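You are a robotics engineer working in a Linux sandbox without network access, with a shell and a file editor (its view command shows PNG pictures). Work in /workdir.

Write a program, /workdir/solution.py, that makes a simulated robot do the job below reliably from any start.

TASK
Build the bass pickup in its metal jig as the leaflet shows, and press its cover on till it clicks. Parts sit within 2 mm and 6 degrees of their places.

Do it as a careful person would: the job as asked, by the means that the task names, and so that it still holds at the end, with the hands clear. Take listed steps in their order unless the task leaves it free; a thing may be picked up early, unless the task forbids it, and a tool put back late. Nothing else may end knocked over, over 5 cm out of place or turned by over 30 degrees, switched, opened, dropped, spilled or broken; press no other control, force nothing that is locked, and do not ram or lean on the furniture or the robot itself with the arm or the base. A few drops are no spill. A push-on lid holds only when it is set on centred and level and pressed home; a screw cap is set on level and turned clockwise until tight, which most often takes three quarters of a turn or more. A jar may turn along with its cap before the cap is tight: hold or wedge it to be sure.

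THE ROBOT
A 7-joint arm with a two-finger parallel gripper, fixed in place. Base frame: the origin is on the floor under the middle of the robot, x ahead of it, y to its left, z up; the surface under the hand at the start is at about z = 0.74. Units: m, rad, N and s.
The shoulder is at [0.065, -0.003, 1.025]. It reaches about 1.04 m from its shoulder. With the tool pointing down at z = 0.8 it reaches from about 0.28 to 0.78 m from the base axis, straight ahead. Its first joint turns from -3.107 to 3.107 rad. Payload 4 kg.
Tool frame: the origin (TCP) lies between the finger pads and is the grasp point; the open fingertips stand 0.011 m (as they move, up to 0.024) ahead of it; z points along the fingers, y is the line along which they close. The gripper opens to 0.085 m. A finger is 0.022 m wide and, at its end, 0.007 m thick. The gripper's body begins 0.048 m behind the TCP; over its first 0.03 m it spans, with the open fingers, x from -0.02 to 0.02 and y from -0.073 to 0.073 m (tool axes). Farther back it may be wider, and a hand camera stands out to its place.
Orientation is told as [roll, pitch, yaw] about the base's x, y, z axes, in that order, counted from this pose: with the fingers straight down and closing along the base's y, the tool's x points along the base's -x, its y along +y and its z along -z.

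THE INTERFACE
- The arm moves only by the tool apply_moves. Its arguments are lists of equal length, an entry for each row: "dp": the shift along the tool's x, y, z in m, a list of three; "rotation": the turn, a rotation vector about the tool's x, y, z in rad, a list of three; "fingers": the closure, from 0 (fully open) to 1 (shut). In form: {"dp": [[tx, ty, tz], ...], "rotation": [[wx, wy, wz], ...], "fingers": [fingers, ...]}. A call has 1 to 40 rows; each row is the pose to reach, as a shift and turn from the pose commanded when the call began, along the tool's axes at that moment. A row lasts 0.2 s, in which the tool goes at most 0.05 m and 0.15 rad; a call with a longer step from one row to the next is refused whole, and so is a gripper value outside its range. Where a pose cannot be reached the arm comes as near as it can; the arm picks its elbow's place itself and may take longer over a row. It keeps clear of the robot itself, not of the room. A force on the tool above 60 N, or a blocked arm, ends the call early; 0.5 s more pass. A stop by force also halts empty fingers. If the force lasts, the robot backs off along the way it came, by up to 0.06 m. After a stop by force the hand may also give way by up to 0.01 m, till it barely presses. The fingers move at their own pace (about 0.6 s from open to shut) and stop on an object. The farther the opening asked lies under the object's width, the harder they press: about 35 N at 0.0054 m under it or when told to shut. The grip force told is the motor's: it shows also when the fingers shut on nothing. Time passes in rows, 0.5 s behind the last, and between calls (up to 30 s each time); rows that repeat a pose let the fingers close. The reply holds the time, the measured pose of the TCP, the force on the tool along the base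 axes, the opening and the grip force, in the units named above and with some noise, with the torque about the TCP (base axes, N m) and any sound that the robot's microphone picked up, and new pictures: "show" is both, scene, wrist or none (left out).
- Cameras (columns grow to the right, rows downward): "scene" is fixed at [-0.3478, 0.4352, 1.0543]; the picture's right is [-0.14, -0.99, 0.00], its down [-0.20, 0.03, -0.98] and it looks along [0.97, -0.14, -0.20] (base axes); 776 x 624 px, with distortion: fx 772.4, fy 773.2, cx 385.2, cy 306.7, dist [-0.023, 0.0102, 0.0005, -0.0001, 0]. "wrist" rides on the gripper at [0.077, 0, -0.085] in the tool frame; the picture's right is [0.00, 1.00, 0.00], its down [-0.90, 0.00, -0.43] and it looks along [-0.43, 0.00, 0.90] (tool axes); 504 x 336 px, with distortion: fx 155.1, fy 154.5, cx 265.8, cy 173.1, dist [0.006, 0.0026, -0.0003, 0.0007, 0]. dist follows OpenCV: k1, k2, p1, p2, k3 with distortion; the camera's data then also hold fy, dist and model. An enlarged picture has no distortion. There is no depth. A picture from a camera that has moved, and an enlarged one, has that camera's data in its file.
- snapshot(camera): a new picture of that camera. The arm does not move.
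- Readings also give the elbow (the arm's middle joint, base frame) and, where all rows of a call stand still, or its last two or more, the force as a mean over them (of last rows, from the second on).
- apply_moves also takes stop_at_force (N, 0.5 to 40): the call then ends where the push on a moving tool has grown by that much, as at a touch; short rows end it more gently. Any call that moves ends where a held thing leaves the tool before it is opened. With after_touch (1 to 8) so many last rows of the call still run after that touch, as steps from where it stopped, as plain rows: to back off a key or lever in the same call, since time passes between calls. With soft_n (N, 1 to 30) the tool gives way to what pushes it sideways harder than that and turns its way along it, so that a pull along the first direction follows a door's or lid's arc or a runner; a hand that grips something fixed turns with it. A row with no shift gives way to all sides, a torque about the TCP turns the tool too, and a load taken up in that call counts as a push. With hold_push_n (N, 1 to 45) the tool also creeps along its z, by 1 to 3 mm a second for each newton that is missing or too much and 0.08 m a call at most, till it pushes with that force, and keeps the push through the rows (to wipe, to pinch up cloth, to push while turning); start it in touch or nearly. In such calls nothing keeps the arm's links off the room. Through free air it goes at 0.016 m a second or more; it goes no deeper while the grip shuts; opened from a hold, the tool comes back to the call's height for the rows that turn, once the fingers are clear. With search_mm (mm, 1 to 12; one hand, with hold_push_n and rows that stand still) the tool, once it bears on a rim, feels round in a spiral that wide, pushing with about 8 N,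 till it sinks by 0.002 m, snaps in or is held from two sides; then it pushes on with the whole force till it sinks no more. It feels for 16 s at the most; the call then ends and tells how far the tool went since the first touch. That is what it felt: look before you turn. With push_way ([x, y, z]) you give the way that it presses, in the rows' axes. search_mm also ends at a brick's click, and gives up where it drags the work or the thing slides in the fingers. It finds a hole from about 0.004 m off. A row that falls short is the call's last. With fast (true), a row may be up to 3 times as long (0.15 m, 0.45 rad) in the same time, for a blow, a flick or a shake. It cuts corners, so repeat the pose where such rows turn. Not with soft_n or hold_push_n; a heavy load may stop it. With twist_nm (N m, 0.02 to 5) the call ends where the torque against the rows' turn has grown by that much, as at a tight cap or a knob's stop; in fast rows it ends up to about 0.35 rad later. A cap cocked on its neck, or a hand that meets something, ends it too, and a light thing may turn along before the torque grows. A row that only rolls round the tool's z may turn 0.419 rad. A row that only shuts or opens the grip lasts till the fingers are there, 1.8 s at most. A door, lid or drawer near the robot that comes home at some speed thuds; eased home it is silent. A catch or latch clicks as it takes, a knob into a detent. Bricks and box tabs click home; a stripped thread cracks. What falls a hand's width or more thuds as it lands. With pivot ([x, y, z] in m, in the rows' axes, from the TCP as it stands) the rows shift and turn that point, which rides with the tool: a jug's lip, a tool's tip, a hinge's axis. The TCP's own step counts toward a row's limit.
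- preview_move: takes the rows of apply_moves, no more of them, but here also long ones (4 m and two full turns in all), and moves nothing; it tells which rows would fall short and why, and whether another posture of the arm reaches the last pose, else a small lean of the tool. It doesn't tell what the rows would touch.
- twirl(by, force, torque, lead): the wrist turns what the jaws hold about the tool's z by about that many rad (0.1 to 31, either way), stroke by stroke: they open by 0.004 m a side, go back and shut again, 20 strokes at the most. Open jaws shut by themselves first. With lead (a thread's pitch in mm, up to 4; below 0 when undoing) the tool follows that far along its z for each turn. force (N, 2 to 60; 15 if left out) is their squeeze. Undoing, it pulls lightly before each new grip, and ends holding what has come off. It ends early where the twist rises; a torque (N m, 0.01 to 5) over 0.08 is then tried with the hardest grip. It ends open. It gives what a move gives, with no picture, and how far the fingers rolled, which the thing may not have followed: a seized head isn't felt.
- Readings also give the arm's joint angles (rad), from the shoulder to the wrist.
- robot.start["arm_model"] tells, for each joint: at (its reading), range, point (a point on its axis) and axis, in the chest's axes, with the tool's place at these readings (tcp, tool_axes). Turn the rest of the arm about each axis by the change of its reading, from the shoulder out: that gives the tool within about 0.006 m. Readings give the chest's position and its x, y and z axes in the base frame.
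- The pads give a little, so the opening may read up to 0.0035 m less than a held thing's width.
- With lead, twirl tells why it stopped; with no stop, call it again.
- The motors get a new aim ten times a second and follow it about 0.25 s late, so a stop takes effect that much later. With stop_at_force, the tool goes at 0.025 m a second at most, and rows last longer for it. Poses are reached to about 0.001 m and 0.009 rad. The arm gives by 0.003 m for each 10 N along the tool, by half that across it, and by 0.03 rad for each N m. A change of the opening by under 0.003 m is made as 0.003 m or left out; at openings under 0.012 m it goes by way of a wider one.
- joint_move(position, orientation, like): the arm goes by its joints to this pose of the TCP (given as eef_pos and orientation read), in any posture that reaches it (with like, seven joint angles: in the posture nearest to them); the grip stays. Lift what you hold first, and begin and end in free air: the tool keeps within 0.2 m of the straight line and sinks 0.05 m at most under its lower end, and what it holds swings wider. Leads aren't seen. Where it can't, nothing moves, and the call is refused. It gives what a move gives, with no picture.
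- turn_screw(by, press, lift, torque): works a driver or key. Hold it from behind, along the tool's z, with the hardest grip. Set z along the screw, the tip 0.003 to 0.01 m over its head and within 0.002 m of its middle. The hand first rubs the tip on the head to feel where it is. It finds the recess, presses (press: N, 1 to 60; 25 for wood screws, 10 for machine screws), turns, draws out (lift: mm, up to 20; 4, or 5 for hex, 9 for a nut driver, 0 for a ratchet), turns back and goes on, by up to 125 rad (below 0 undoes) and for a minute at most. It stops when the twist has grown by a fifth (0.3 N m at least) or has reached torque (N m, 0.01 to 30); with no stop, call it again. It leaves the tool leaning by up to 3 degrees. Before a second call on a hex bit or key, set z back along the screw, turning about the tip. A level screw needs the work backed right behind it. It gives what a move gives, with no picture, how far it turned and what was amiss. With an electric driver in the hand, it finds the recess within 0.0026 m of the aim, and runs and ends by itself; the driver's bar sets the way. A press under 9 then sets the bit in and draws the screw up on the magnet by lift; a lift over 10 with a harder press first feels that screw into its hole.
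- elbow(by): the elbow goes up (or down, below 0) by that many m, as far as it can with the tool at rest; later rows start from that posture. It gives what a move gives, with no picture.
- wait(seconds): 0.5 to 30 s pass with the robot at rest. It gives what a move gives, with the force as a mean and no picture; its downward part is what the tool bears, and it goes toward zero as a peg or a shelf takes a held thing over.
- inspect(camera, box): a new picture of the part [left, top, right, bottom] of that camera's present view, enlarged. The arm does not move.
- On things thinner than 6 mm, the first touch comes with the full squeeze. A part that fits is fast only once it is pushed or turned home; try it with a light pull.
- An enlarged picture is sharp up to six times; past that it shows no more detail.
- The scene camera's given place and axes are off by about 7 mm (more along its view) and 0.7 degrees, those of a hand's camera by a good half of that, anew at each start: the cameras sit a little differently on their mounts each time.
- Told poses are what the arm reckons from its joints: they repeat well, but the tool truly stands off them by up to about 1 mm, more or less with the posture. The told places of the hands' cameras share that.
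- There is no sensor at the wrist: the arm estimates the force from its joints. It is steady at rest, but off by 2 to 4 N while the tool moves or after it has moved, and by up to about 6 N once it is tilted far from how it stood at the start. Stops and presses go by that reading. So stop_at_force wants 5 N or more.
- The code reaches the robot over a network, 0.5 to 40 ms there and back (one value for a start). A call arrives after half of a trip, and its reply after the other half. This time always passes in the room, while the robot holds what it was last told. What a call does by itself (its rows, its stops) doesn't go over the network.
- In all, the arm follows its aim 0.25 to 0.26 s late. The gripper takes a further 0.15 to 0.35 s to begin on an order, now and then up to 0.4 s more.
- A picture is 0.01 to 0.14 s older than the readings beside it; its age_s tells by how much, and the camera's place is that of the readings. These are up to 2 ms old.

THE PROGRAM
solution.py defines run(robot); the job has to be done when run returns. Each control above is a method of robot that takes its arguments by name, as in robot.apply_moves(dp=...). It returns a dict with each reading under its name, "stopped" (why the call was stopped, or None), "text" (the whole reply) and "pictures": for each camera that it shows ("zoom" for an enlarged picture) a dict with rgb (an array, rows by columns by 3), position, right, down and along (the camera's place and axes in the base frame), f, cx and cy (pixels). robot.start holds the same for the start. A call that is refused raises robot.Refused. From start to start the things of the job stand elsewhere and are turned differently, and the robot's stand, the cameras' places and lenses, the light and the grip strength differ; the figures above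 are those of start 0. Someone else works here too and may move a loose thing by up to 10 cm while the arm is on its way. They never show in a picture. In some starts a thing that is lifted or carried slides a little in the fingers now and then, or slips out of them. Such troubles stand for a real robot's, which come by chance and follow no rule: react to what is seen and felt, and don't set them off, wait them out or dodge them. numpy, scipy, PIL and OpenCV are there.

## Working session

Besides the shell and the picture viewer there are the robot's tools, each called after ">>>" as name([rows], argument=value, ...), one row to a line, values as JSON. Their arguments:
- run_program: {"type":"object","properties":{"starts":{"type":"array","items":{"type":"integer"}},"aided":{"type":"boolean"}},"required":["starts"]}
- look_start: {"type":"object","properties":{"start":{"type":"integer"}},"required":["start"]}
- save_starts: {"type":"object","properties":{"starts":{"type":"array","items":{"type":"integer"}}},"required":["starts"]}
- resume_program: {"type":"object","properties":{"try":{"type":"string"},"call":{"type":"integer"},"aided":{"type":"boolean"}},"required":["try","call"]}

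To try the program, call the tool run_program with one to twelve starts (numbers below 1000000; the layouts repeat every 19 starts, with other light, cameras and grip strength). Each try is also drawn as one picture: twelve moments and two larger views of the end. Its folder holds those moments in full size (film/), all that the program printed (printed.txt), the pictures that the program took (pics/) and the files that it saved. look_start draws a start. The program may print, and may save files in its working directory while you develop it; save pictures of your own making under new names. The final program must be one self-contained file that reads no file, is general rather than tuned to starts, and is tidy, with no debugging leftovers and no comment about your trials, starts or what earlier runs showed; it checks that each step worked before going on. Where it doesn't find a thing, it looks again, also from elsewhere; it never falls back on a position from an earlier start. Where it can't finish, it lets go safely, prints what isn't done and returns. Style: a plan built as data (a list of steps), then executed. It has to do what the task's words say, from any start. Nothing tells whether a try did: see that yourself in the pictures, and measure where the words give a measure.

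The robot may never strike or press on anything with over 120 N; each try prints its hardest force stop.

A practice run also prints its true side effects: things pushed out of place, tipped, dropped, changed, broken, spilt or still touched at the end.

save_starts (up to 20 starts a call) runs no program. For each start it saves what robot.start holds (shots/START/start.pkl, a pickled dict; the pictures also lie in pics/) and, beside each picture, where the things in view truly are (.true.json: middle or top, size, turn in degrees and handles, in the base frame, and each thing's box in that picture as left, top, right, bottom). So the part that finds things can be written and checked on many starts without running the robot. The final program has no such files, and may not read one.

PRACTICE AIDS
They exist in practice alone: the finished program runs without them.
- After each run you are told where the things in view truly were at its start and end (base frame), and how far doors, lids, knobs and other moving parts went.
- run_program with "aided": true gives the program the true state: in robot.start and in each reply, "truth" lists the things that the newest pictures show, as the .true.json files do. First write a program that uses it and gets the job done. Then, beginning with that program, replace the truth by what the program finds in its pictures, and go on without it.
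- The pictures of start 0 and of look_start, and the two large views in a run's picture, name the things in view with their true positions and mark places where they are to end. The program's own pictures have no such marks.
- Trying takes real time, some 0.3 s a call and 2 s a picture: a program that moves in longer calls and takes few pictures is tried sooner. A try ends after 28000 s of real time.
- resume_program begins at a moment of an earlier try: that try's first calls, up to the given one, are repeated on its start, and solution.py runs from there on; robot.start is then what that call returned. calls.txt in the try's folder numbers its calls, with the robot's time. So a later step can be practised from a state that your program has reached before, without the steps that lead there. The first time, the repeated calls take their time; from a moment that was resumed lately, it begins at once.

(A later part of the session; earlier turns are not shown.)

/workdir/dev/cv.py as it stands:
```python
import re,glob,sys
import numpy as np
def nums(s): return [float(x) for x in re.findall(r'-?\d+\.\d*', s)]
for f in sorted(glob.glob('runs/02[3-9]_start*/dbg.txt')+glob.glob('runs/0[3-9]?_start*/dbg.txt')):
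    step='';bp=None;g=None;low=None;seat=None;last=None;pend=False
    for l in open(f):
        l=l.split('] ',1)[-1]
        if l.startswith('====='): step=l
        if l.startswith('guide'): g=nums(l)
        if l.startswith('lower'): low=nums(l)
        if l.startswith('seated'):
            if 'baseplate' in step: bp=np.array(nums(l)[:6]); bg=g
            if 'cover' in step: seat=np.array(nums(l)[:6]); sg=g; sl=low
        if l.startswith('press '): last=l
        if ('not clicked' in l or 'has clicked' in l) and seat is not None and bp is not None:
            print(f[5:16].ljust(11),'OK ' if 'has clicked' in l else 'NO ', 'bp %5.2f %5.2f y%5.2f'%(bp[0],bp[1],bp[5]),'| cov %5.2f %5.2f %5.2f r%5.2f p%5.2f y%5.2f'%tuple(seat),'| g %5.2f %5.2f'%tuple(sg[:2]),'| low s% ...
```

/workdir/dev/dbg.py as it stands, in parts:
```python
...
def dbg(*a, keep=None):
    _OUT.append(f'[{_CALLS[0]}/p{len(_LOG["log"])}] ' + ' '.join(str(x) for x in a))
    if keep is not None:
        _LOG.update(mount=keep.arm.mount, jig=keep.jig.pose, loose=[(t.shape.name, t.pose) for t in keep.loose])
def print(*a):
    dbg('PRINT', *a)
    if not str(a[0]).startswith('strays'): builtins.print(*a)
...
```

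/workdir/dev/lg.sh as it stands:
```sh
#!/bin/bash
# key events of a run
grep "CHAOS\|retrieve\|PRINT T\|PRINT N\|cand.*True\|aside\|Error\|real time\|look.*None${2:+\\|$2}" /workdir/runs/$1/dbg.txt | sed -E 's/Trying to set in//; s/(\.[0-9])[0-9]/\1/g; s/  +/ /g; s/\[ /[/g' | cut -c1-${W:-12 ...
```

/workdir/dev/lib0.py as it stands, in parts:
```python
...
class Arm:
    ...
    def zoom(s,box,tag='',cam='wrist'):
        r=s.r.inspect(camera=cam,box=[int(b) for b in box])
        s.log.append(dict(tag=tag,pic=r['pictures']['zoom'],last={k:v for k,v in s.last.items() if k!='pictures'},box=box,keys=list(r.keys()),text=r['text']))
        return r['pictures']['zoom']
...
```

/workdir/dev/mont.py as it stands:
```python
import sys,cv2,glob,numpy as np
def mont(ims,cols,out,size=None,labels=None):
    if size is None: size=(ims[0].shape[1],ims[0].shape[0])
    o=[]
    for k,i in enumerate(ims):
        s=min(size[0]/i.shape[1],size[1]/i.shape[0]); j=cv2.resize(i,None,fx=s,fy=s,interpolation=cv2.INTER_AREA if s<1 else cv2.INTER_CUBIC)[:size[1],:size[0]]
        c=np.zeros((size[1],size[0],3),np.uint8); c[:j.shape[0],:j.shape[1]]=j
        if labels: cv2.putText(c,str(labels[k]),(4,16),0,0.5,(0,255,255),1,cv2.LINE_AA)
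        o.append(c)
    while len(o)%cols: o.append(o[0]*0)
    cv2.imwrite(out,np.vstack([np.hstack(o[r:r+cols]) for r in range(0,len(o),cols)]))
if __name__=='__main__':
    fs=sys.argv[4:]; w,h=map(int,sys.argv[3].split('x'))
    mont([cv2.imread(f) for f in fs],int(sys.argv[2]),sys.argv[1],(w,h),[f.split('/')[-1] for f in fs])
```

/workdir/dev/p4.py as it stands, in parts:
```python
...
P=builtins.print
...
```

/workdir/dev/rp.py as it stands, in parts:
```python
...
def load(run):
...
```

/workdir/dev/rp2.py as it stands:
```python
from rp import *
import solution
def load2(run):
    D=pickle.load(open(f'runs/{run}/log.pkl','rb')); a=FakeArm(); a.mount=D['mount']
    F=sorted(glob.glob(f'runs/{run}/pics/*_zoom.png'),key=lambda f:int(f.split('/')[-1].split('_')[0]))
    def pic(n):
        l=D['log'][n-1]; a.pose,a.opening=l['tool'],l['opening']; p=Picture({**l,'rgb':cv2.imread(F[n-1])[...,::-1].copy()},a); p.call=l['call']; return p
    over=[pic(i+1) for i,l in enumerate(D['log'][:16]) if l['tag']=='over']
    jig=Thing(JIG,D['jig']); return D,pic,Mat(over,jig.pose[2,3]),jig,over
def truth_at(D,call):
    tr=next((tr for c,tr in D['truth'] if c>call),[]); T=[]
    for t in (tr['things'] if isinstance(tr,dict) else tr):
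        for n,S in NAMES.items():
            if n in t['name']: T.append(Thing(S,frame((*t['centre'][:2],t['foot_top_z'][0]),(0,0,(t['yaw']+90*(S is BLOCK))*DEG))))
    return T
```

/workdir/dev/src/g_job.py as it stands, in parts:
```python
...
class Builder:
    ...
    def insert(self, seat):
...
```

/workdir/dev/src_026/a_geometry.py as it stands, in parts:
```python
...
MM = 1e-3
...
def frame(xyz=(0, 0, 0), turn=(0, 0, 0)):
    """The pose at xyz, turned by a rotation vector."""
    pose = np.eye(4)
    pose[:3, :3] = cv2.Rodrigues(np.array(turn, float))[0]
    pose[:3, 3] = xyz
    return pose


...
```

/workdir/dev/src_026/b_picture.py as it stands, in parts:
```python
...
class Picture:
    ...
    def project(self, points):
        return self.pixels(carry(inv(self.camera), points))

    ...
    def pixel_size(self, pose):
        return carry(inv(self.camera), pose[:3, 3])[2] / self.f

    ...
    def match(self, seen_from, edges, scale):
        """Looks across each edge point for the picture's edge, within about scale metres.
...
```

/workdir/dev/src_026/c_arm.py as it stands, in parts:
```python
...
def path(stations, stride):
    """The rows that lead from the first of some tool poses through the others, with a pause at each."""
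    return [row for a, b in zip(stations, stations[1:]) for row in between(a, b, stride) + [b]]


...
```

>>> run_program(starts=[57,58,59,60,61,62,63,64,65,66])

```text
start 57: the program ran to its end; ended at 624 s after 379 calls; force stops 0; side effects: none; picture: runs/028_start57/film.png
truly, at the start (base frame, m): brass baseplate middle [0.451, 0.611, 0.751], turned -157.0 degrees; grey ferrite bar middle [0.387, 0.45, 0.744], turned 131.0 degrees; wound bobbin middle [0.365, 0.357, 0.746], turned 36.0 degrees; wound bobbin middle [0.341, 0.56, 0.746], turned -169.0 degrees; steel pole piece middle [0.32, 0.38, 0.751], turned -56.0 degrees; steel pole piece middle [0.674, 0.423, 0.751], turned 147.0 degrees; steel pole piece middle [0.566, 0.557, 0.751], turned -130.0 degrees; steel pole piece middle [0.543, 0.524, 0.751], turned 120.0 degrees; steel pole piece middle [0.457, 0.404, 0.751], turned 81.0 degrees; steel pole piece middle [0.593, 0.197, 0.751], turned 175.0 degrees; steel pole piece middle [0.681, 0.25, 0.751], turned -70.0 degrees; steel pole piece middle [0.389, 0.526, 0.751], turned -66.0 degrees; cream bass pickup cover middle [0.442, 0.305, 0.751], turned -134.0 degrees; hand brush middle [0.12, 0.665, 0.889], turned -43.0 degrees; pole block middle [0.571, 0.324, 0.748], turned -45.0 degrees
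truly, at the end (base frame, m): brass baseplate middle [0.504, 0.476, 0.769], turned -45.0 degrees; wound bobbin middle [0.512, 0.484, 0.775], turned 135.0 degrees; wound bobbin middle [0.496, 0.469, 0.775], turned -45.0 degrees; steel pole piece middle [0.532, 0.464, 0.772], turned -64.0 degrees; steel pole piece middle [0.503, 0.462, 0.772], turned -146.0 degrees; steel pole piece middle [0.476, 0.489, 0.772], turned -94.0 degrees; steel pole piece middle [0.489, 0.476, 0.772], turned -150.0 degrees; steel pole piece middle [0.492, 0.505, 0.772], turned 93.0 degrees; steel pole piece middle [0.516, 0.449, 0.772], turned -180.0 degrees; steel pole piece middle [0.505, 0.491, 0.772], turned -65.0 degrees; steel pole piece middle [0.519, 0.478, 0.772], turned -55.0 degrees; cream bass pickup cover middle [0.504, 0.476, 0.772], turned -45.0 degrees; pole block middle [0.571, 0.324, 0.748], turned -45.0 degrees
Trying to set in pole 2 of the front bobbin: the pole piece left the fingers.
The pickup is built and its cover has clicked.

start 58: the program ran to its end; ended at 563 s after 363 calls; force stops 0; side effects: none; picture: runs/028_start58/film.png
truly, at the start (base frame, m): brass baseplate middle [0.522, 0.547, 0.751], turned 111.0 degrees; grey ferrite bar middle [0.45, 0.448, 0.744], turned 152.0 degrees; wound bobbin middle [0.382, 0.511, 0.746], turned -37.0 degrees; wound bobbin middle [0.517, 0.293, 0.746], turned 117.0 degrees; steel pole piece middle [0.351, 0.433, 0.751], turned 52.0 degrees; steel pole piece middle [0.486, 0.496, 0.751], turned 157.0 degrees; steel pole piece middle [0.464, 0.366, 0.751], turned -108.0 degrees; steel pole piece middle [0.418, 0.359, 0.751], turned -21.0 degrees; steel pole piece middle [0.464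, 0.204, 0.751], turned -107.0 degrees; steel pole piece middle [0.668, 0.148, 0.751], turned -134.0 degrees; steel pole piece middle [0.404, 0.398, 0.751], turned -167.0 degrees; steel pole piece middle [0.581, 0.109, 0.751], turned 40.0 degrees; cream bass pickup cover middle [0.76, 0.324, 0.751], turned -44.0 degrees; hand brush middle [0.191, 0.594, 0.889], turned -43.0 degrees; sponge middle [-0.017, 0.797, 0.866]; maple blank middle [0.179, 0.844, 0.862], turned -45.0 degrees
truly, at the end (base frame, m): brass baseplate middle [0.575, 0.405, 0.769], turned 135.0 degrees; wound bobbin middle [0.567, 0.398, 0.775], turned 135.0 degrees; wound bobbin middle [0.583, 0.413, 0.775], turned 135.0 degrees; steel pole piece middle [0.547, 0.418, 0.772], turned -123.0 degrees; steel pole piece middle [0.603, 0.393, 0.772], turned 149.0 degrees; steel pole piece middle [0.587, 0.378, 0.772], turned -125.0 degrees; steel pole piece middle [0.574, 0.391, 0.772], turned -23.0 degrees; steel pole piece middle [0.576, 0.42, 0.772], turned -93.0 degrees; steel pole piece middle [0.59, 0.407, 0.772], turned -117.0 degrees; steel pole piece middle [0.561, 0.404, 0.772], turned -167.0 degrees; steel pole piece middle [0.563, 0.434, 0.772], turned 52.0 degrees; cream bass pickup cover middle [0.575, 0.405, 0.772], turned -45.0 degrees; pole block middle [0.642, 0.253, 0.748], turned -45.0 degrees
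Trying to set in the front bobbin: the bobbin left the fingers.
The pickup is built and its cover has clicked.

start 59: the program ran to its end; ended at 583 s after 377 calls; force stops 0; side effects: none; picture: runs/028_start59/film.png
truly, at the start (base frame, m): brass baseplate middle [0.546, 0.573, 0.751], turned -41.0 degrees; grey ferrite bar middle [0.268, 0.653, 0.744], turned -88.0 degrees; wound bobbin middle [0.387, 0.327, 0.746], turned -46.0 degrees; wound bobbin middle [0.301, 0.59, 0.746], turned 45.0 degrees; steel pole piece middle [0.346, 0.549, 0.751], turned -53.0 degrees; steel pole piece middle [0.342, 0.498, 0.751], turned 88.0 degrees; steel pole piece middle [0.671, 0.458, 0.751], turned 25.0 degrees; steel pole piece middle [0.57, 0.477, 0.751], turned 146.0 degrees; steel pole piece middle [0.226, 0.431, 0.751], turned -82.0 degrees; steel pole piece middle [0.356, 0.41, 0.751], turned -85.0 degrees; steel pole piece middle [0.365, 0.579, 0.751], turned 143.0 degrees; steel pole piece middle [0.379, 0.619, 0.751], turned -28.0 degrees; cream bass pickup cover middle [0.633, 0.262, 0.751], turned -143.0 degrees; pole block middle [0.536, 0.359, 0.748], turned -45.0 degrees
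truly, at the end (base frame, m): brass baseplate middle [0.469, 0.512, 0.769], turned -45.0 degrees; wound bobbin middle [0.476, 0.52, 0.775], turned -45.0 degrees; wound bobbin middle [0.461, 0.504, 0.775], turned 135.0 degrees; steel pole piece middle [0.456, 0.54, 0.772], turned -58.0 degrees; steel pole piece middle [0.467, 0.498, 0.772], turned 99.0 degrees; steel pole piece middle [0.441, 0.525, 0.772], turned 27.0 degrees; steel pole piece middle [0.497, 0.5, 0.772], turned 149.0 degrees; steel pole piece middle [0.454, 0.511, 0.772], turned -131.0 degrees; steel pole piece middle [0.47, 0.527, 0.772], turned -93.0 degrees; steel pole piece middle [0.481, 0.484, 0.772], turned 154.0 degrees; steel pole piece middle [0.483, 0.513, 0.772], turned -28.0 degrees; cream bass pickup cover middle [0.469, 0.512, 0.772], turned -45.0 degrees; pole block middle [0.536, 0.359, 0.748], turned -45.0 degrees; bass pickup leaflet middle [0.7, 0.643, 0.873], turned -40.0 degrees
The pickup is built and its cover has clicked.

start 60: the program ran to its end; ended at 547 s after 347 calls; force stops 0; side effects: none; picture: runs/028_start60/film.png
truly, at the start (base frame, m): brass baseplate middle [0.458, 0.582, 0.751], turned -32.0 degrees; grey ferrite bar middle [0.591, 0.433, 0.744], turned -63.0 degrees; wound bobbin middle [0.38, 0.41, 0.746], turned 137.0 degrees; wound bobbin middle [0.315, 0.369, 0.746], turned -175.0 degrees; steel pole piece middle [0.639, 0.357, 0.751], turned -1.0 degrees; steel pole piece middle [0.255, 0.387, 0.751], turned 172.0 degrees; steel pole piece middle [0.468, 0.33, 0.751], turned -116.0 degrees; steel pole piece middle [0.457, 0.262, 0.751], turned -176.0 degrees; steel pole piece middle [0.425, 0.3, 0.751], turned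 101.0 degrees; steel pole piece middle [0.473, 0.296, 0.751], turned -147.0 degrees; steel pole piece middle [0.415, 0.344, 0.751], turned -74.0 degrees; cream bass pickup cover middle [0.703, 0.316, 0.751], turned -18.0 degrees; hand brush middle [0.12, 0.594, 0.889], turned -43.0 degrees; maple blank middle [0.109, 0.844, 0.862], turned -45.0 degrees
truly, at the end (base frame, m): brass baseplate middle [0.504, 0.406, 0.769], turned -45.0 degrees; wound bobbin middle [0.512, 0.414, 0.775], turned 135.0 degrees; wound bobbin middle [0.497, 0.398, 0.775], turned 135.0 degrees; steel pole piece middle [0.503, 0.391, 0.772], turned 4.0 degrees; steel pole piece middle [0.49, 0.405, 0.772], turned -89.0 degrees; steel pole piece middle [0.476, 0.418, 0.772], turned 85.0 degrees; steel pole piece middle [0.533, 0.393, 0.772], turned -123.0 degrees; steel pole piece middle [0.519, 0.407, 0.772], turned 178.0 degrees; steel pole piece middle [0.517, 0.378, 0.772], turned 88.0 degrees; steel pole piece middle [0.506, 0.42, 0.772], turned -149.0 degrees; steel pole piece middle [0.492, 0.434, 0.772], turned -67.0 degrees; cream bass pickup cover middle [0.504, 0.406, 0.772], turned -45.0 degrees; pole block middle [0.571, 0.253, 0.748], turned -45.0 degrees
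The pickup is built and its cover has clicked.

start 61: the program ran to its end; ended at 565 s after 350 calls; force stops 0; side effects: none; picture: runs/028_start61/film.png
truly, at the start (base frame, m): brass baseplate middle [0.319, 0.562, 0.751], turned -42.0 degrees; grey ferrite bar middle [0.257, 0.369, 0.744], turned -28.0 degrees; wound bobbin middle [0.366, 0.269, 0.746], turned 127.0 degrees; wound bobbin middle [0.217, 0.424, 0.746], turned 32.0 degrees; steel pole piece middle [0.58, 0.181, 0.751], turned 14.0 degrees; steel pole piece middle [0.407, 0.284, 0.751], turned 22.0 degrees; steel pole piece middle [0.437, 0.156, 0.751], turned -66.0 degrees; steel pole piece middle [0.392, 0.519, 0.751], turned 80.0 degrees; steel pole piece middle [0.627, 0.382, 0.751], turned -121.0 degrees; steel pole piece middle [0.256, 0.312, 0.751], turned -130.0 degrees; steel pole piece middle [0.399, 0.152, 0.751], turned -118.0 degrees; steel pole piece middle [0.28, 0.259, 0.751], turned -108.0 degrees; cream bass pickup cover middle [0.53, 0.457, 0.751], turned 155.0 degrees; pole block middle [0.501, 0.253, 0.748], turned -45.0 degrees
truly, at the end (base frame, m): brass baseplate middle [0.433, 0.406, 0.769], turned 135.0 degrees; wound bobbin middle [0.441, 0.414, 0.775], turned 135.0 degrees; wound bobbin middle [0.425, 0.399, 0.775], turned 135.0 degrees; steel pole piece middle [0.432, 0.392, 0.772], turned 30.0 degrees; steel pole piece middle [0.434, 0.421, 0.772], turned 28.0 degrees; steel pole piece middle [0.419, 0.405, 0.772], turned -60.0 degrees; steel pole piece middle [0.448, 0.407, 0.772], turned 88.0 degrees; steel pole piece middle [0.421, 0.434, 0.772], turned -117.0 degrees; steel pole piece middle [0.405, 0.419, 0.772],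 turned -59.0 degrees; steel pole piece middle [0.446, 0.378, 0.772], turned -122.0 degrees; steel pole piece middle [0.461, 0.394, 0.772], turned -124.0 degrees; cream bass pickup cover middle [0.433, 0.406, 0.772], turned 135.0 degrees; pole block middle [0.501, 0.253, 0.748], turned -45.0 degrees
Trying to set in pole 2 of the front bobbin: the pole piece left the fingers.
Trying to set in pole 2 of the front bobbin: pole 2 of the front bobbin is not felt in its seat.
The pickup is built and its cover has clicked.

start 62: the program ran to its end; ended at 668 s after 402 calls; force stops 0; side effects: none; picture: runs/028_start62/film.png
truly, at the start (base frame, m): brass baseplate middle [0.382, 0.423, 0.751], turned -62.0 degrees; grey ferrite bar middle [0.25, 0.643, 0.744], turned -110.0 degrees; wound bobbin middle [0.517, 0.649, 0.746], turned -54.0 degrees; wound bobbin middle [0.243, 0.492, 0.746], turned 39.0 degrees; steel pole piece middle [0.528, 0.266, 0.751], turned -177.0 degrees; steel pole piece middle [0.324, 0.486, 0.751], turned 11.0 degrees; steel pole piece middle [0.22, 0.541, 0.751], turned 0.0 degrees; steel pole piece middle [0.452, 0.219, 0.751], turned -150.0 degrees; steel pole piece middle [0.641, 0.367, 0.751], turned -88.0 degrees; steel pole piece middle [0.647, 0.412, 0.751], turned -147.0 degrees; steel pole piece middle [0.413, 0.651, 0.751], turned 65.0 degrees; steel pole piece middle [0.325, 0.367, 0.751], turned 127.0 degrees; cream bass pickup cover middle [0.591, 0.506, 0.751], turned 76.0 degrees; hand brush middle [0.049, 0.735, 0.889], turned -43.0 degrees
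truly, at the end (base frame, m): brass baseplate middle [0.433, 0.547, 0.769], turned -45.0 degrees; wound bobbin middle [0.425, 0.54, 0.775], turned -45.0 degrees; wound bobbin middle [0.441, 0.555, 0.775], turned 135.0 degrees; steel pole piece middle [0.446, 0.52, 0.772], turned -178.0 degrees; steel pole piece middle [0.435, 0.562, 0.772], turned 0.0 degrees; steel pole piece middle [0.432, 0.533, 0.772], turned -180.0 degrees; steel pole piece middle [0.448, 0.549, 0.772], turned -148.0 degrees; steel pole piece middle [0.461, 0.535, 0.772], turned -90.0 degrees; steel pole piece middle [0.405, 0.56, 0.772], turned 122.0 degrees; steel pole piece middle [0.419, 0.546, 0.772], turned 92.0 degrees; steel pole piece middle [0.421, 0.575, 0.772], turned 133.0 degrees; cream bass pickup cover middle [0.433, 0.547, 0.772], turned 135.0 degrees; pole block middle [0.5, 0.395, 0.748], turned -45.0 degrees
Trying to set in pole 2 of the front bobbin: the pole piece left the fingers.
The pickup is built and its cover has clicked.

start 63: the program ran to its end; ended at 616 s after 357 calls; force stops 0; side effects: none; picture: runs/028_start63/film.png
truly, at the start (base frame, m): brass baseplate middle [0.222, 0.434, 0.751], turned -132.0 degrees; grey ferrite bar middle [0.306, 0.419, 0.744], turned 44.0 degrees; wound bobbin middle [0.357, 0.291, 0.746], turned -12.0 degrees; wound bobbin middle [0.248, 0.27, 0.746], turned -146.0 degrees; steel pole piece middle [0.261, 0.21, 0.751], turned -20.0 degrees; steel pole piece middle [0.47, 0.036, 0.751], turned -44.0 degrees; steel pole piece middle [0.315, 0.36, 0.751], turned 19.0 degrees; steel pole piece middle [0.447, 0.221, 0.751], turned -63.0 degrees; steel pole piece middle [0.622, 0.21, 0.751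], turned -128.0 degrees; steel pole piece middle [0.155, 0.369, 0.751], turned 141.0 degrees; steel pole piece middle [0.305, 0.217, 0.751], turned 59.0 degrees; steel pole piece middle [0.342, 0.385, 0.751], turned 156.0 degrees; cream bass pickup cover middle [0.385, 0.122, 0.751], turned -58.0 degrees; pole block middle [0.501, 0.183, 0.748], turned -45.0 degrees; bass pickup leaflet middle [0.558, 0.518, 0.873], turned -57.0 degrees
truly, at the end (base frame, m): brass baseplate middle [0.433, 0.335, 0.769], turned -45.0 degrees; wound bobbin middle [0.441, 0.343, 0.775], turned -45.0 degrees; wound bobbin middle [0.426, 0.327, 0.775], turned -45.0 degrees; steel pole piece middle [0.448, 0.336, 0.772], turned -27.0 degrees; steel pole piece middle [0.434, 0.35, 0.772], turned -53.0 degrees; steel pole piece middle [0.421, 0.363, 0.772], turned 31.0 degrees; steel pole piece middle [0.419, 0.334, 0.772], turned -65.0 degrees; steel pole piece middle [0.461, 0.323, 0.772], turned -118.0 degrees; steel pole piece middle [0.405, 0.347, 0.772], turned -89.0 degrees; steel pole piece middle [0.432, 0.321, 0.772], turned 56.0 degrees; steel pole piece middle [0.446, 0.307, 0.772], turned 147.0 degrees; cream bass pickup cover middle [0.433, 0.335, 0.772], turned -45.0 degrees; pole block middle [0.501, 0.183, 0.748], turned -45.0 degrees; bass pickup leaflet middle [0.558, 0.518, 0.873], turned -57.0 degrees
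The pickup is built and its cover has clicked.

start 64: the program ran to its end; ended at 565 s after 359 calls; force stops 0; side effects: none; picture: runs/028_start64/film.png
truly, at the start (base frame, m): brass baseplate middle [0.539, 0.363, 0.751], turned -49.0 degrees; wound bobbin middle [0.346, 0.258, 0.746], turned 115.0 degrees; wound bobbin middle [0.256, 0.315, 0.746], turned 118.0 degrees; steel pole piece middle [0.343, 0.133, 0.751], turned -167.0 degrees; steel pole piece middle [0.595, 0.232, 0.751], turned -9.0 degrees; steel pole piece middle [0.474, 0.408, 0.751], turned 144.0 degrees; steel pole piece middle [0.434, 0.033, 0.751], turned 176.0 degrees; steel pole piece middle [0.558, 0.269, 0.751], turned 99.0 degrees; steel pole piece middle [0.609, 0.103, 0.751], turned 35.0 degrees; steel pole piece middle [0.396, 0.061, 0.751], turned -101.0 degrees; cream bass pickup cover middle [0.639, 0.28, 0.751], turned -40.0 degrees; hand brush middle [0.085, 0.488, 0.889], turned -43.0 degrees; maple blank middle [0.073, 0.738, 0.862], turned -45.0 degrees; black test lead middle [0.201, 0.754, 0.855]; sponge middle [-0.123, 0.691, 0.866]; red test lead middle [0.195, 0.776, 0.855]
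truly, at the end (base frame, m): brass baseplate middle [0.469, 0.3, 0.769], turned -45.0 degrees; wound bobbin middle [0.477, 0.308, 0.775], turned 135.0 degrees; wound bobbin middle [0.461, 0.292, 0.775], turned -45.0 degrees; steel pole piece middle [0.456, 0.328, 0.772], turned -179.0 degrees; steel pole piece middle [0.454, 0.299, 0.772], turned 63.0 degrees; steel pole piece middle [0.47, 0.315, 0.772], turned 1.0 degrees; steel pole piece middle [0.483, 0.301, 0.772], turned 147.0 degrees; steel pole piece middle [0.481, 0.272, 0.772], turned -175.0 degrees; steel pole piece middle [0.441, 0.312, 0.772], turned 97.0 degrees; steel pole piece middle [0.468, 0.286, 0.772], turned 33.0 degrees; steel pole piece middle [0.497, 0.288, 0.772], turned -110.0 degrees; cream bass pickup cover middle [0.469, 0.3, 0.772], turned -45.0 degrees; pole block middle [0.536, 0.147, 0.748], turned -45.0 degrees
Trying to set in the rear bobbin: the bobbin left the fingers.
The pickup is built and its cover has clicked.

start 65: the program ran to its end; ended at 641 s after 357 calls; force stops 0; side effects: none; picture: runs/028_start65/film.png
truly, at the start (base frame, m): brass baseplate middle [0.294, 0.336, 0.751], turned 50.0 degrees; grey ferrite bar middle [0.557, 0.418, 0.744], turned 169.0 degrees; wound bobbin middle [0.249, 0.52, 0.746], turned 25.0 degrees; wound bobbin middle [0.311, 0.57, 0.746], turned -41.0 degrees; steel pole piece middle [0.122, 0.454, 0.751], turned 45.0 degrees; steel pole piece middle [0.489, 0.323, 0.751], turned 166.0 degrees; steel pole piece middle [0.415, 0.303, 0.751], turned -18.0 degrees; steel pole piece middle [0.603, 0.389, 0.751], turned 157.0 degrees; steel pole piece middle [0.306, 0.427, 0.751], turned -118.0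 degrees; steel pole piece middle [0.326, 0.471, 0.751], turned -1.0 degrees; steel pole piece middle [0.658, 0.206, 0.751], turned 71.0 degrees; steel pole piece middle [0.379, 0.53, 0.751], turned 122.0 degrees; cream bass pickup cover middle [0.354, 0.228, 0.751], turned 140.0 degrees; hand brush middle [0.05, 0.594, 0.889], turned -43.0 degrees
truly, at the end (base frame, m): brass baseplate middle [0.434, 0.406, 0.769], turned 135.0 degrees; wound bobbin middle [0.426, 0.398, 0.775], turned 136.0 degrees; wound bobbin middle [0.441, 0.414, 0.775], turned 135.0 degrees; steel pole piece middle [0.406, 0.418, 0.772], turned -151.0 degrees; steel pole piece middle [0.461, 0.394, 0.772], turned -176.0 degrees; steel pole piece middle [0.448, 0.407, 0.772], turned -19.0 degrees; steel pole piece middle [0.421, 0.434, 0.772], turned 159.0 degrees; steel pole piece middle [0.432, 0.391, 0.772], turned -120.0 degrees; steel pole piece middle [0.435, 0.42, 0.772], turned 4.0 degrees; steel pole piece middle [0.446, 0.378, 0.772], turned 87.0 degrees; steel pole piece middle [0.419, 0.404, 0.772], turned 62.0 degrees; cream bass pickup cover middle [0.434, 0.406, 0.772], turned 135.0 degrees; pole block middle [0.501, 0.253, 0.748], turned -45.0 degrees
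The pickup is built and its cover has clicked.

start 66: the program ran to its end; ended at 578 s after 366 calls; force stops 0; side effects: none; picture: runs/028_start66/film.png
truly, at the start (base frame, m): brass baseplate middle [0.269, 0.448, 0.751], turned -62.0 degrees; grey ferrite bar middle [0.155, 0.467, 0.744], turned -78.0 degrees; wound bobbin middle [0.467, 0.567, 0.746], turned 23.0 degrees; wound bobbin middle [0.349, 0.292, 0.746], turned 144.0 degrees; steel pole piece middle [0.397, 0.417, 0.751], turned 146.0 degrees; steel pole piece middle [0.313, 0.62, 0.751], turned -28.0 degrees; steel pole piece middle [0.527, 0.259, 0.751], turned -73.0 degrees; steel pole piece middle [0.503, 0.519, 0.751], turned -34.0 degrees; steel pole piece middle [0.613, 0.451, 0.751], turned 86.0 degrees; steel pole piece middle [0.48, 0.46, 0.751], turned 96.0 degrees; steel pole piece middle [0.42, 0.605, 0.751], turned -84.0 degrees; steel pole piece middle [0.441, 0.557, 0.751], turned -53.0 degrees; cream bass pickup cover middle [0.623, 0.32, 0.751], turned -23.0 degrees; hand brush middle [0.014, 0.7, 0.889], turned -43.0 degrees; pole block middle [0.465, 0.359, 0.748], turned -45.0 degrees
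truly, at the end (base frame, m): brass baseplate middle [0.398, 0.512, 0.769], turned -45.0 degrees; wound bobbin middle [0.39, 0.504, 0.775], turned 135.0 degrees; wound bobbin middle [0.406, 0.52, 0.775], turned 135.0 degrees; steel pole piece middle [0.384, 0.511, 0.772], turned -127.0 degrees; steel pole piece middle [0.385, 0.54, 0.772], turned -27.0 degrees; steel pole piece middle [0.426, 0.5, 0.772], turned -71.0 degrees; steel pole piece middle [0.411, 0.484, 0.772], turned -29.0 degrees; steel pole piece middle [0.37, 0.524, 0.772], turned 80.0 degrees; steel pole piece middle [0.399, 0.526, 0.772], turned 88.0 degrees; steel pole piece middle [0.397, 0.497, 0.772], turned -90.0 degrees; steel pole piece middle [0.413, 0.513, 0.772], turned -63.0 degrees; cream bass pickup cover middle [0.398, 0.512, 0.772], turned -45.0 degrees; pole block middle [0.465, 0.359, 0.748], turned -45.0 degrees
Trying to set in the ferrite bar: the ferrite bar left the fingers.
The pickup is built and its cover has clicked.
```

```bash
cd /workdir && cp -r dev/src dev/src_028 && ls v | head -50 | tr '\n' ' '; ls runs | head -8 | tr '\n' ' '; echo; python3 dev/cv.py | tail -10; for s in 57 58 59 61 62 64 65 66; do echo "-- $s"; W=110 dev/lg.sh 028_start$s "sunk\|felt\|push " | grep -v "cand\|real time"; done
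```

```text
a.png b.png p6a.txt p6b.txt prof sc0.png sc1.png sc2.png sc3.png wr.png 002_start6 003_start6 004_start0 005_start0 005_start1 005_start2 005_start3 005_start4 
028_start57 OK  bp -0.07  0.50 y 0.01 | cov  0.28  0.25 -0.09 r-0.13 p-0.24 y-0.14 | g  0.04  0.09 | low s 1.0 -0.14  0.73 | F 24
028_start58 OK  bp  0.13 -0.05 y 0.04 | cov  0.18 -0.19  0.17 r-0.25 p-0.18 y-0.06 | g -0.00 -0.06 | low s 0.4  0.04  0.19 | F 22
028_start59 OK  bp  0.03 -0.60 y 0.07 | cov -0.62  0.33 -0.26 r 0.04 p-0.29 y 0.03 | g  0.89  0.07 | low s 0.1  0.39  0.65 | F 23
028_start60 OK  bp  0.01 -0.03 y-0.09 | cov  0.36 -0.22  0.15 r-0.32 p-0.22 y 0.17 | g -0.14  0.20 | low s 0.4  0.22 -0.32 | F 22
028_start61 OK  bp -0.08  0.17 y-0.04 | cov  0.10 -0.28 -0.17 r 0.08 p-0.00 y-0.12 | g -0.23  0.51 | low s 0.3  0.06  0.13 | F 22
028_start62 OK  bp  0.38  0.13 y-0.37 | cov  0.14  0.39 -0.33 r-0.09 p-0.61 y 0.03 | g  0.16  0.08 | low s 0.0 -0.15 -0.00 | F 23
028_start63 OK  bp -0.13 -0.36 y 0.10 | cov  0.29  0.28 -0.01 r 0.04 p-0.25 y 0.33 | g  0.17  0.23 | low s 0.5  0.24 -0.04 | F 22
028_start64 OK  bp  0.04 -0.58 y 0.10 | cov  0.03 -0.26  0.00 r-0.15 p-0.22 y-0.20 | g -0.40  0.16 | low s 0.4 -0.13 -0.05 | F 23
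028_start65 OK  bp  0.24 -0.12 y 0.05 | cov  0.16 -0.26  0.04 r-0.16 p-0.31 y 0.32 | g  0.20  0.09 | low s-0.0  0.07 -0.40 | F 22
028_start66 OK  bp  0.01 -0.04 y-0.06 | cov  0.11  0.10  0.06 r-0.17 p-0.23 y-0.23 | g -0.15  0.19 | low s 0.3  0.14  0.35 | F 26
-- 57
[56/p26] sunk [-0.0 0.0 -0.6 0.0 -0.0 -0.1] 0.7 -> [0.3 0.1 -1.2 0.2 -0.4 -0.2] 0.8
[243/p64] PRINT pole 2 of the front bobbin: the pole piece left the fingers.
[251/p67] retrieve pole piece [565.4 556.4 792.0 -0.0 -0.0 -114.5] None
[303/p76] aside [464.3 597.0 739.7 -0. -0. -134.7] 1.1 [-0.7 -0.4 4.4]
[316/p77] aside [421.9 582.7 739.7 0. 0. 90.2] 1.1 [-2.1 -1.4 6.2]
[379/p88] PRINT The pickup is built and its cover has clicked.
-- 58
[113/p39] PRINT the front bobbin: the bobbin left the fingers.
[123/p42] retrieve bobbin [443.3 453.1 788.4 8.8 4.2 -147.9] None
[322/p79] aside [761.8 216.3 739.5 0. 0. -44.7] 1.8 [-1. 0.2 2.4]
[363/p86] PRINT The pickup is built and its cover has clicked.
-- 59
[57/p25] aside [428.8 405.8 739.9 0. 0. -44.8] 1.3 [0.6 0.8 3.3]
[90/p32] aside [258.8 518.6 739.9 0. 0. -44.8] 0.8 [-5.2 -0.9 3.9]
[314/p73] aside [626.7 434.5 739.9 0. 0. 0.1] 0.6 [1.3 -0.5 3.9]
[377/p84] PRINT The pickup is built and its cover has clicked.
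-- 61
[237/p62] PRINT pole 2 of the front bobbin: the pole piece left the fingers.
[243/p63] PRINT pole 2 of the front bobbin: pole 2 of the front bobbin is not felt in its seat.
[251/p66] retrieve pole piece [432.0 390.9 761.0 0. 0. -45.0] None
[350/p85] PRINT The pickup is built and its cover has clicked.
-- 62
[72/p30] aside [267.2 625.6 740.2 0. 0. -89.9] 1.0 [0.3 0.8 0.4]
[104/p36] sunk [-1.1 0.1 -0.3 -0.0 0.9 0.0] 0.6 -> [-0.3 0.1 -1.4 -0.0 0.1 0.0] 0.7
[126/p39] aside [366.1 668.1 740.2 0. 0. -89.9] 1.5 [-1.3 1. -1.6]
[264/p64] PRINT pole 2 of the front bobbin: the pole piece left the fingers.
[272/p67] retrieve pole piece [579.2 451.3 792.5 0.0 -0.2 -41.8] None
[324/p76] aside [620.9 413.7 740.2 0. 0. 0.0] 0.9 [-0.4 0. -0.2]
[338/p77] aside [592.6 385.4 740.2 0. 0. -44.9] 1.7 [-0.2 0.4 -0.7]
[402/p88] PRINT The pickup is built and its cover has clicked.
-- 64
[80/p32] aside [287.3 392.0 739.5 0. 0. 45.1] 1.7 [-2.1 -1.2 6.4]
[109/p37] PRINT the rear bobbin: the bobbin left the fingers.
[117/p40] retrieve bobbin [346.7 257.0 789.1 0. 0. -64.9] None
[359/p85] PRINT The pickup is built and its cover has clicked.
-- 65
[280/p71] look pole piece [122.6 455.4 739.7 0. -0. 140.4] None
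[287/p74] retrieve pole piece [122.6 455.4 739.7 0. -0. 140.4] None
[299/p75] aside [183.4 427.6 739.7 0. 0. -0.1] 0.8 [1.5 -0.7 1.3]
[357/p84] PRINT The pickup is built and its cover has clicked.
-- 66
[74/p31] PRINT the ferrite bar: the ferrite bar left the fingers.
[84/p34] retrieve ferrite bar [261.7 486.1 791.8 -0.0 0.1 -163.8] None
[138/p44] aside [513.9 475.0 739.6 -0. -0. -134.8] 1.5 [0.9 -1.6 3.6]
[324/p80] felt [1.0 0.1 9.4 0.0 0.3 -0.0] [-0.1 -1. 2. ] stopped in row 3: it sank and bears again, or is held
[366/p86] PRINT The pickup is built and its cover has clicked.
```

```bash
cd /workdir && cat > dev/leaf.py <<'E'
from p4 import *
run='028_start60'
import json
f=sorted(glob.glob('runs/00[2-4]_*/pics/*zoom.png'))
P(len(f)); P(f[:14])
E
python3 dev/leaf.py; ls start0/pics; ls /workdir; ls runs/028_start60/film
```

```text
29
['runs/002_start6/pics/001_zoom.png', 'runs/002_start6/pics/002_zoom.png', 'runs/002_start6/pics/003_zoom.png', 'runs/002_start6/pics/004_zoom.png', 'runs/002_start6/pics/005_zoom.png', 'runs/002_start6/pics/006_zoom.png', 'runs/002_start6/pics/007_zoom.png', 'runs/002_start6/pics/008_zoom.png', 'runs/002_start6/pics/009_zoom.png', 'runs/002_start6/pics/010_zoom.png', 'runs/002_start6/pics/011_zoom.png', 'runs/003_start6/pics/002_zoom.png', 'runs/003_start6/pics/003_zoom.png', 'runs/003_start6/pics/008_zoom.png']
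000_scene.json
000_scene.png
000_wrist.json
000_wrist.png
dev
pics
runs
shots
solution.py
start0
v
00_0s.png
01_27s.png
02_49s.png
03_94s.png
04_120s.png
05_151s.png
06_188s.png
07_237s.png
08_294s.png
09_351s.png
10_450s.png
11_547s.png
```

```bash
cd /workdir && python3 -c "
import cv2,glob,numpy as np
for d in ('pics','runs/002_start6/pics'):
    print(d,[(f.split('/')[-1],cv2.imread(f).shape[:2]) for f in sorted(glob.glob(d+'/*.png'))][:14])
fs=sorted(glob.glob('runs/002_start6/pics/*zoom.png'))
ims=[cv2.resize(cv2.imread(f),(310,250)) for f in fs]+[np.zeros((250,310,3),np.uint8)]
cv2.imwrite('v/a.png',np.vstack([np.hstack(ims[i:i+4]) for i in (0,4,8)]))
"
```

```text
pics []
runs/002_start6/pics [('000_scene.png', (624, 776)), ('000_wrist.png', (336, 504)), ('001_zoom.png', (628, 776)), ('002_zoom.png', (628, 776)), ('003_zoom.png', (628, 776)), ('004_zoom.png', (628, 776)), ('005_zoom.png', (628, 776)), ('006_zoom.png', (628, 776)), ('007_zoom.png', (628, 776)), ('008_zoom.png', (628, 776)), ('009_zoom.png', (628, 776)), ('010_zoom.png', (628, 776)), ('011_zoom.png', (628, 776))]
```

View /workdir/v/a.png

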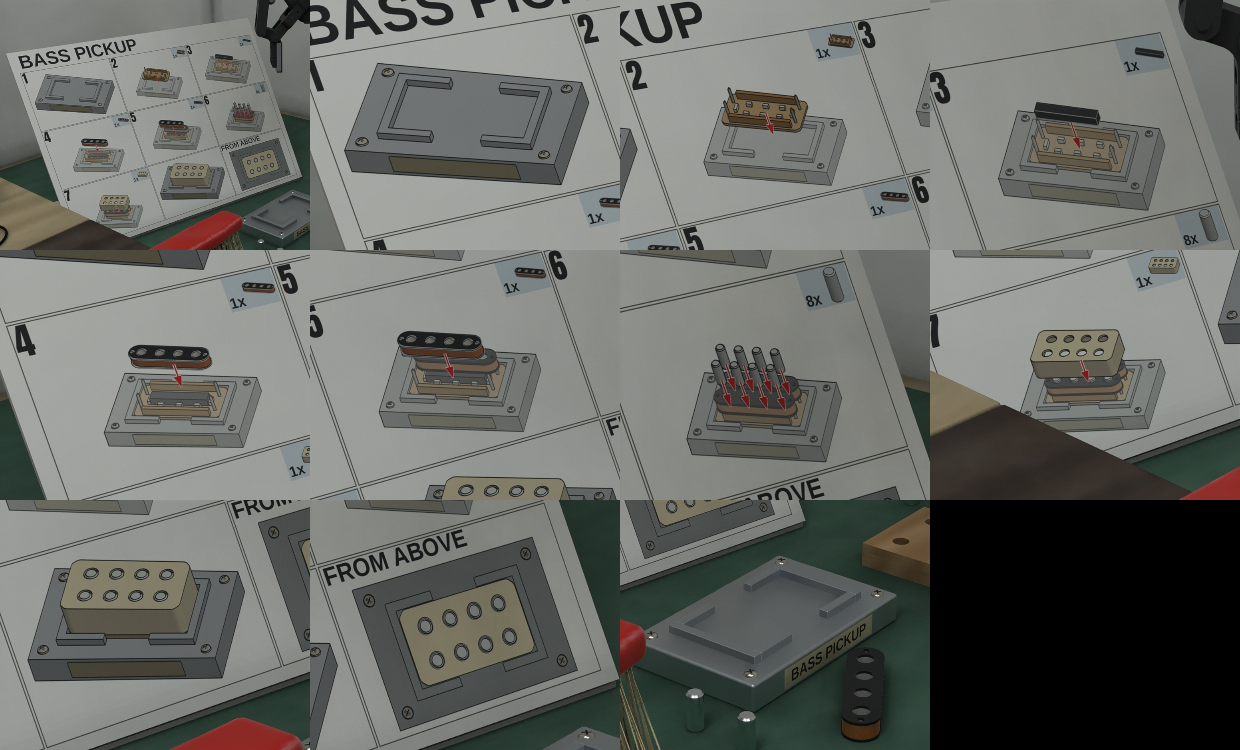

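```bash
cd /workdir && cat > dev/pl.py <<'E'
from p4 import *
sys.path.insert(0,'/workdir/dev')
from mont import *
import re
def nums(s): return [float(x) for x in re.findall(r'-?\d+\.\d*', s)]
ims=[];lab=[]
for run in sys.argv[1:]:
    D,pic,mat,jig,over=load2(run); L=open(f'runs/{run}/dbg.txt').read().split('\n')
    for i,l in enumerate(L):
        if 'look pole' in l and any('aside' in x for x in L[i+1:i+8]) and 'None' not in l:
            n=int(re.match(r'\[\d+/p(\d+)',l)[1]); v=nums(l.split('piece')[1]); p=pic(n); c=np.array(v[:3])*MM+[0,0,.005]
            u=p.project(c[None])[0]; r=int(.02/p.pixel_size(frame(c))); im=cv2.getRectSubPix(p.rgb[...,::-1].copy(),(2*r,2*r),tuple(map(float,u)))
            ims.append(cv2.resize(im,(300,300),interpolation=cv2.INTER_CUBIC)); lab.append(f'{run[-7:]} {n}')
im=cv2.imread('runs/002_start6/pics/007_zoom.png'); ims.append(cv2.resize(im[10:190,470:650],(300,300),interpolation=cv2.INTER_CUBIC)); lab.append('icon')
ims.append(cv2.resize(im[210:450,210:450],(300,300),interpolation=cv2.INTER_CUBIC)); lab.append('step')
im=cv2.imread('runs/002_start6/pics/011_zoom.png'); ims.append(cv2.resize(im[440:628,140:328],(300,300),interpolation=cv2.INTER_CUBIC)); lab.append('scene')
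mont(ims,4,'/workdir/v/a.png',(300,300),lab)
E
python3 dev/pl.py 028_start57 028_start62 028_start61 028_start65; python3 -c "
import json,glob
f=sorted(glob.glob('shots/0/pics/*wrist*.true.json'))[0]; d=json.load(open(f)); 
T=d['things'] if isinstance(d,dict) else d
print([t for t in T if 'pole piece' in t['name']][0])"
```

```text
{'name': 'steel pole piece', 'centre': [0.32, 0.38, 0.751], 'size': [0.01, 0.01, 0.022], 'yaw': -56.0, 'tilt': 0, 'foot_top_z': [0.74, 0.762], 'box': [265, 164, 269, 171]}
```

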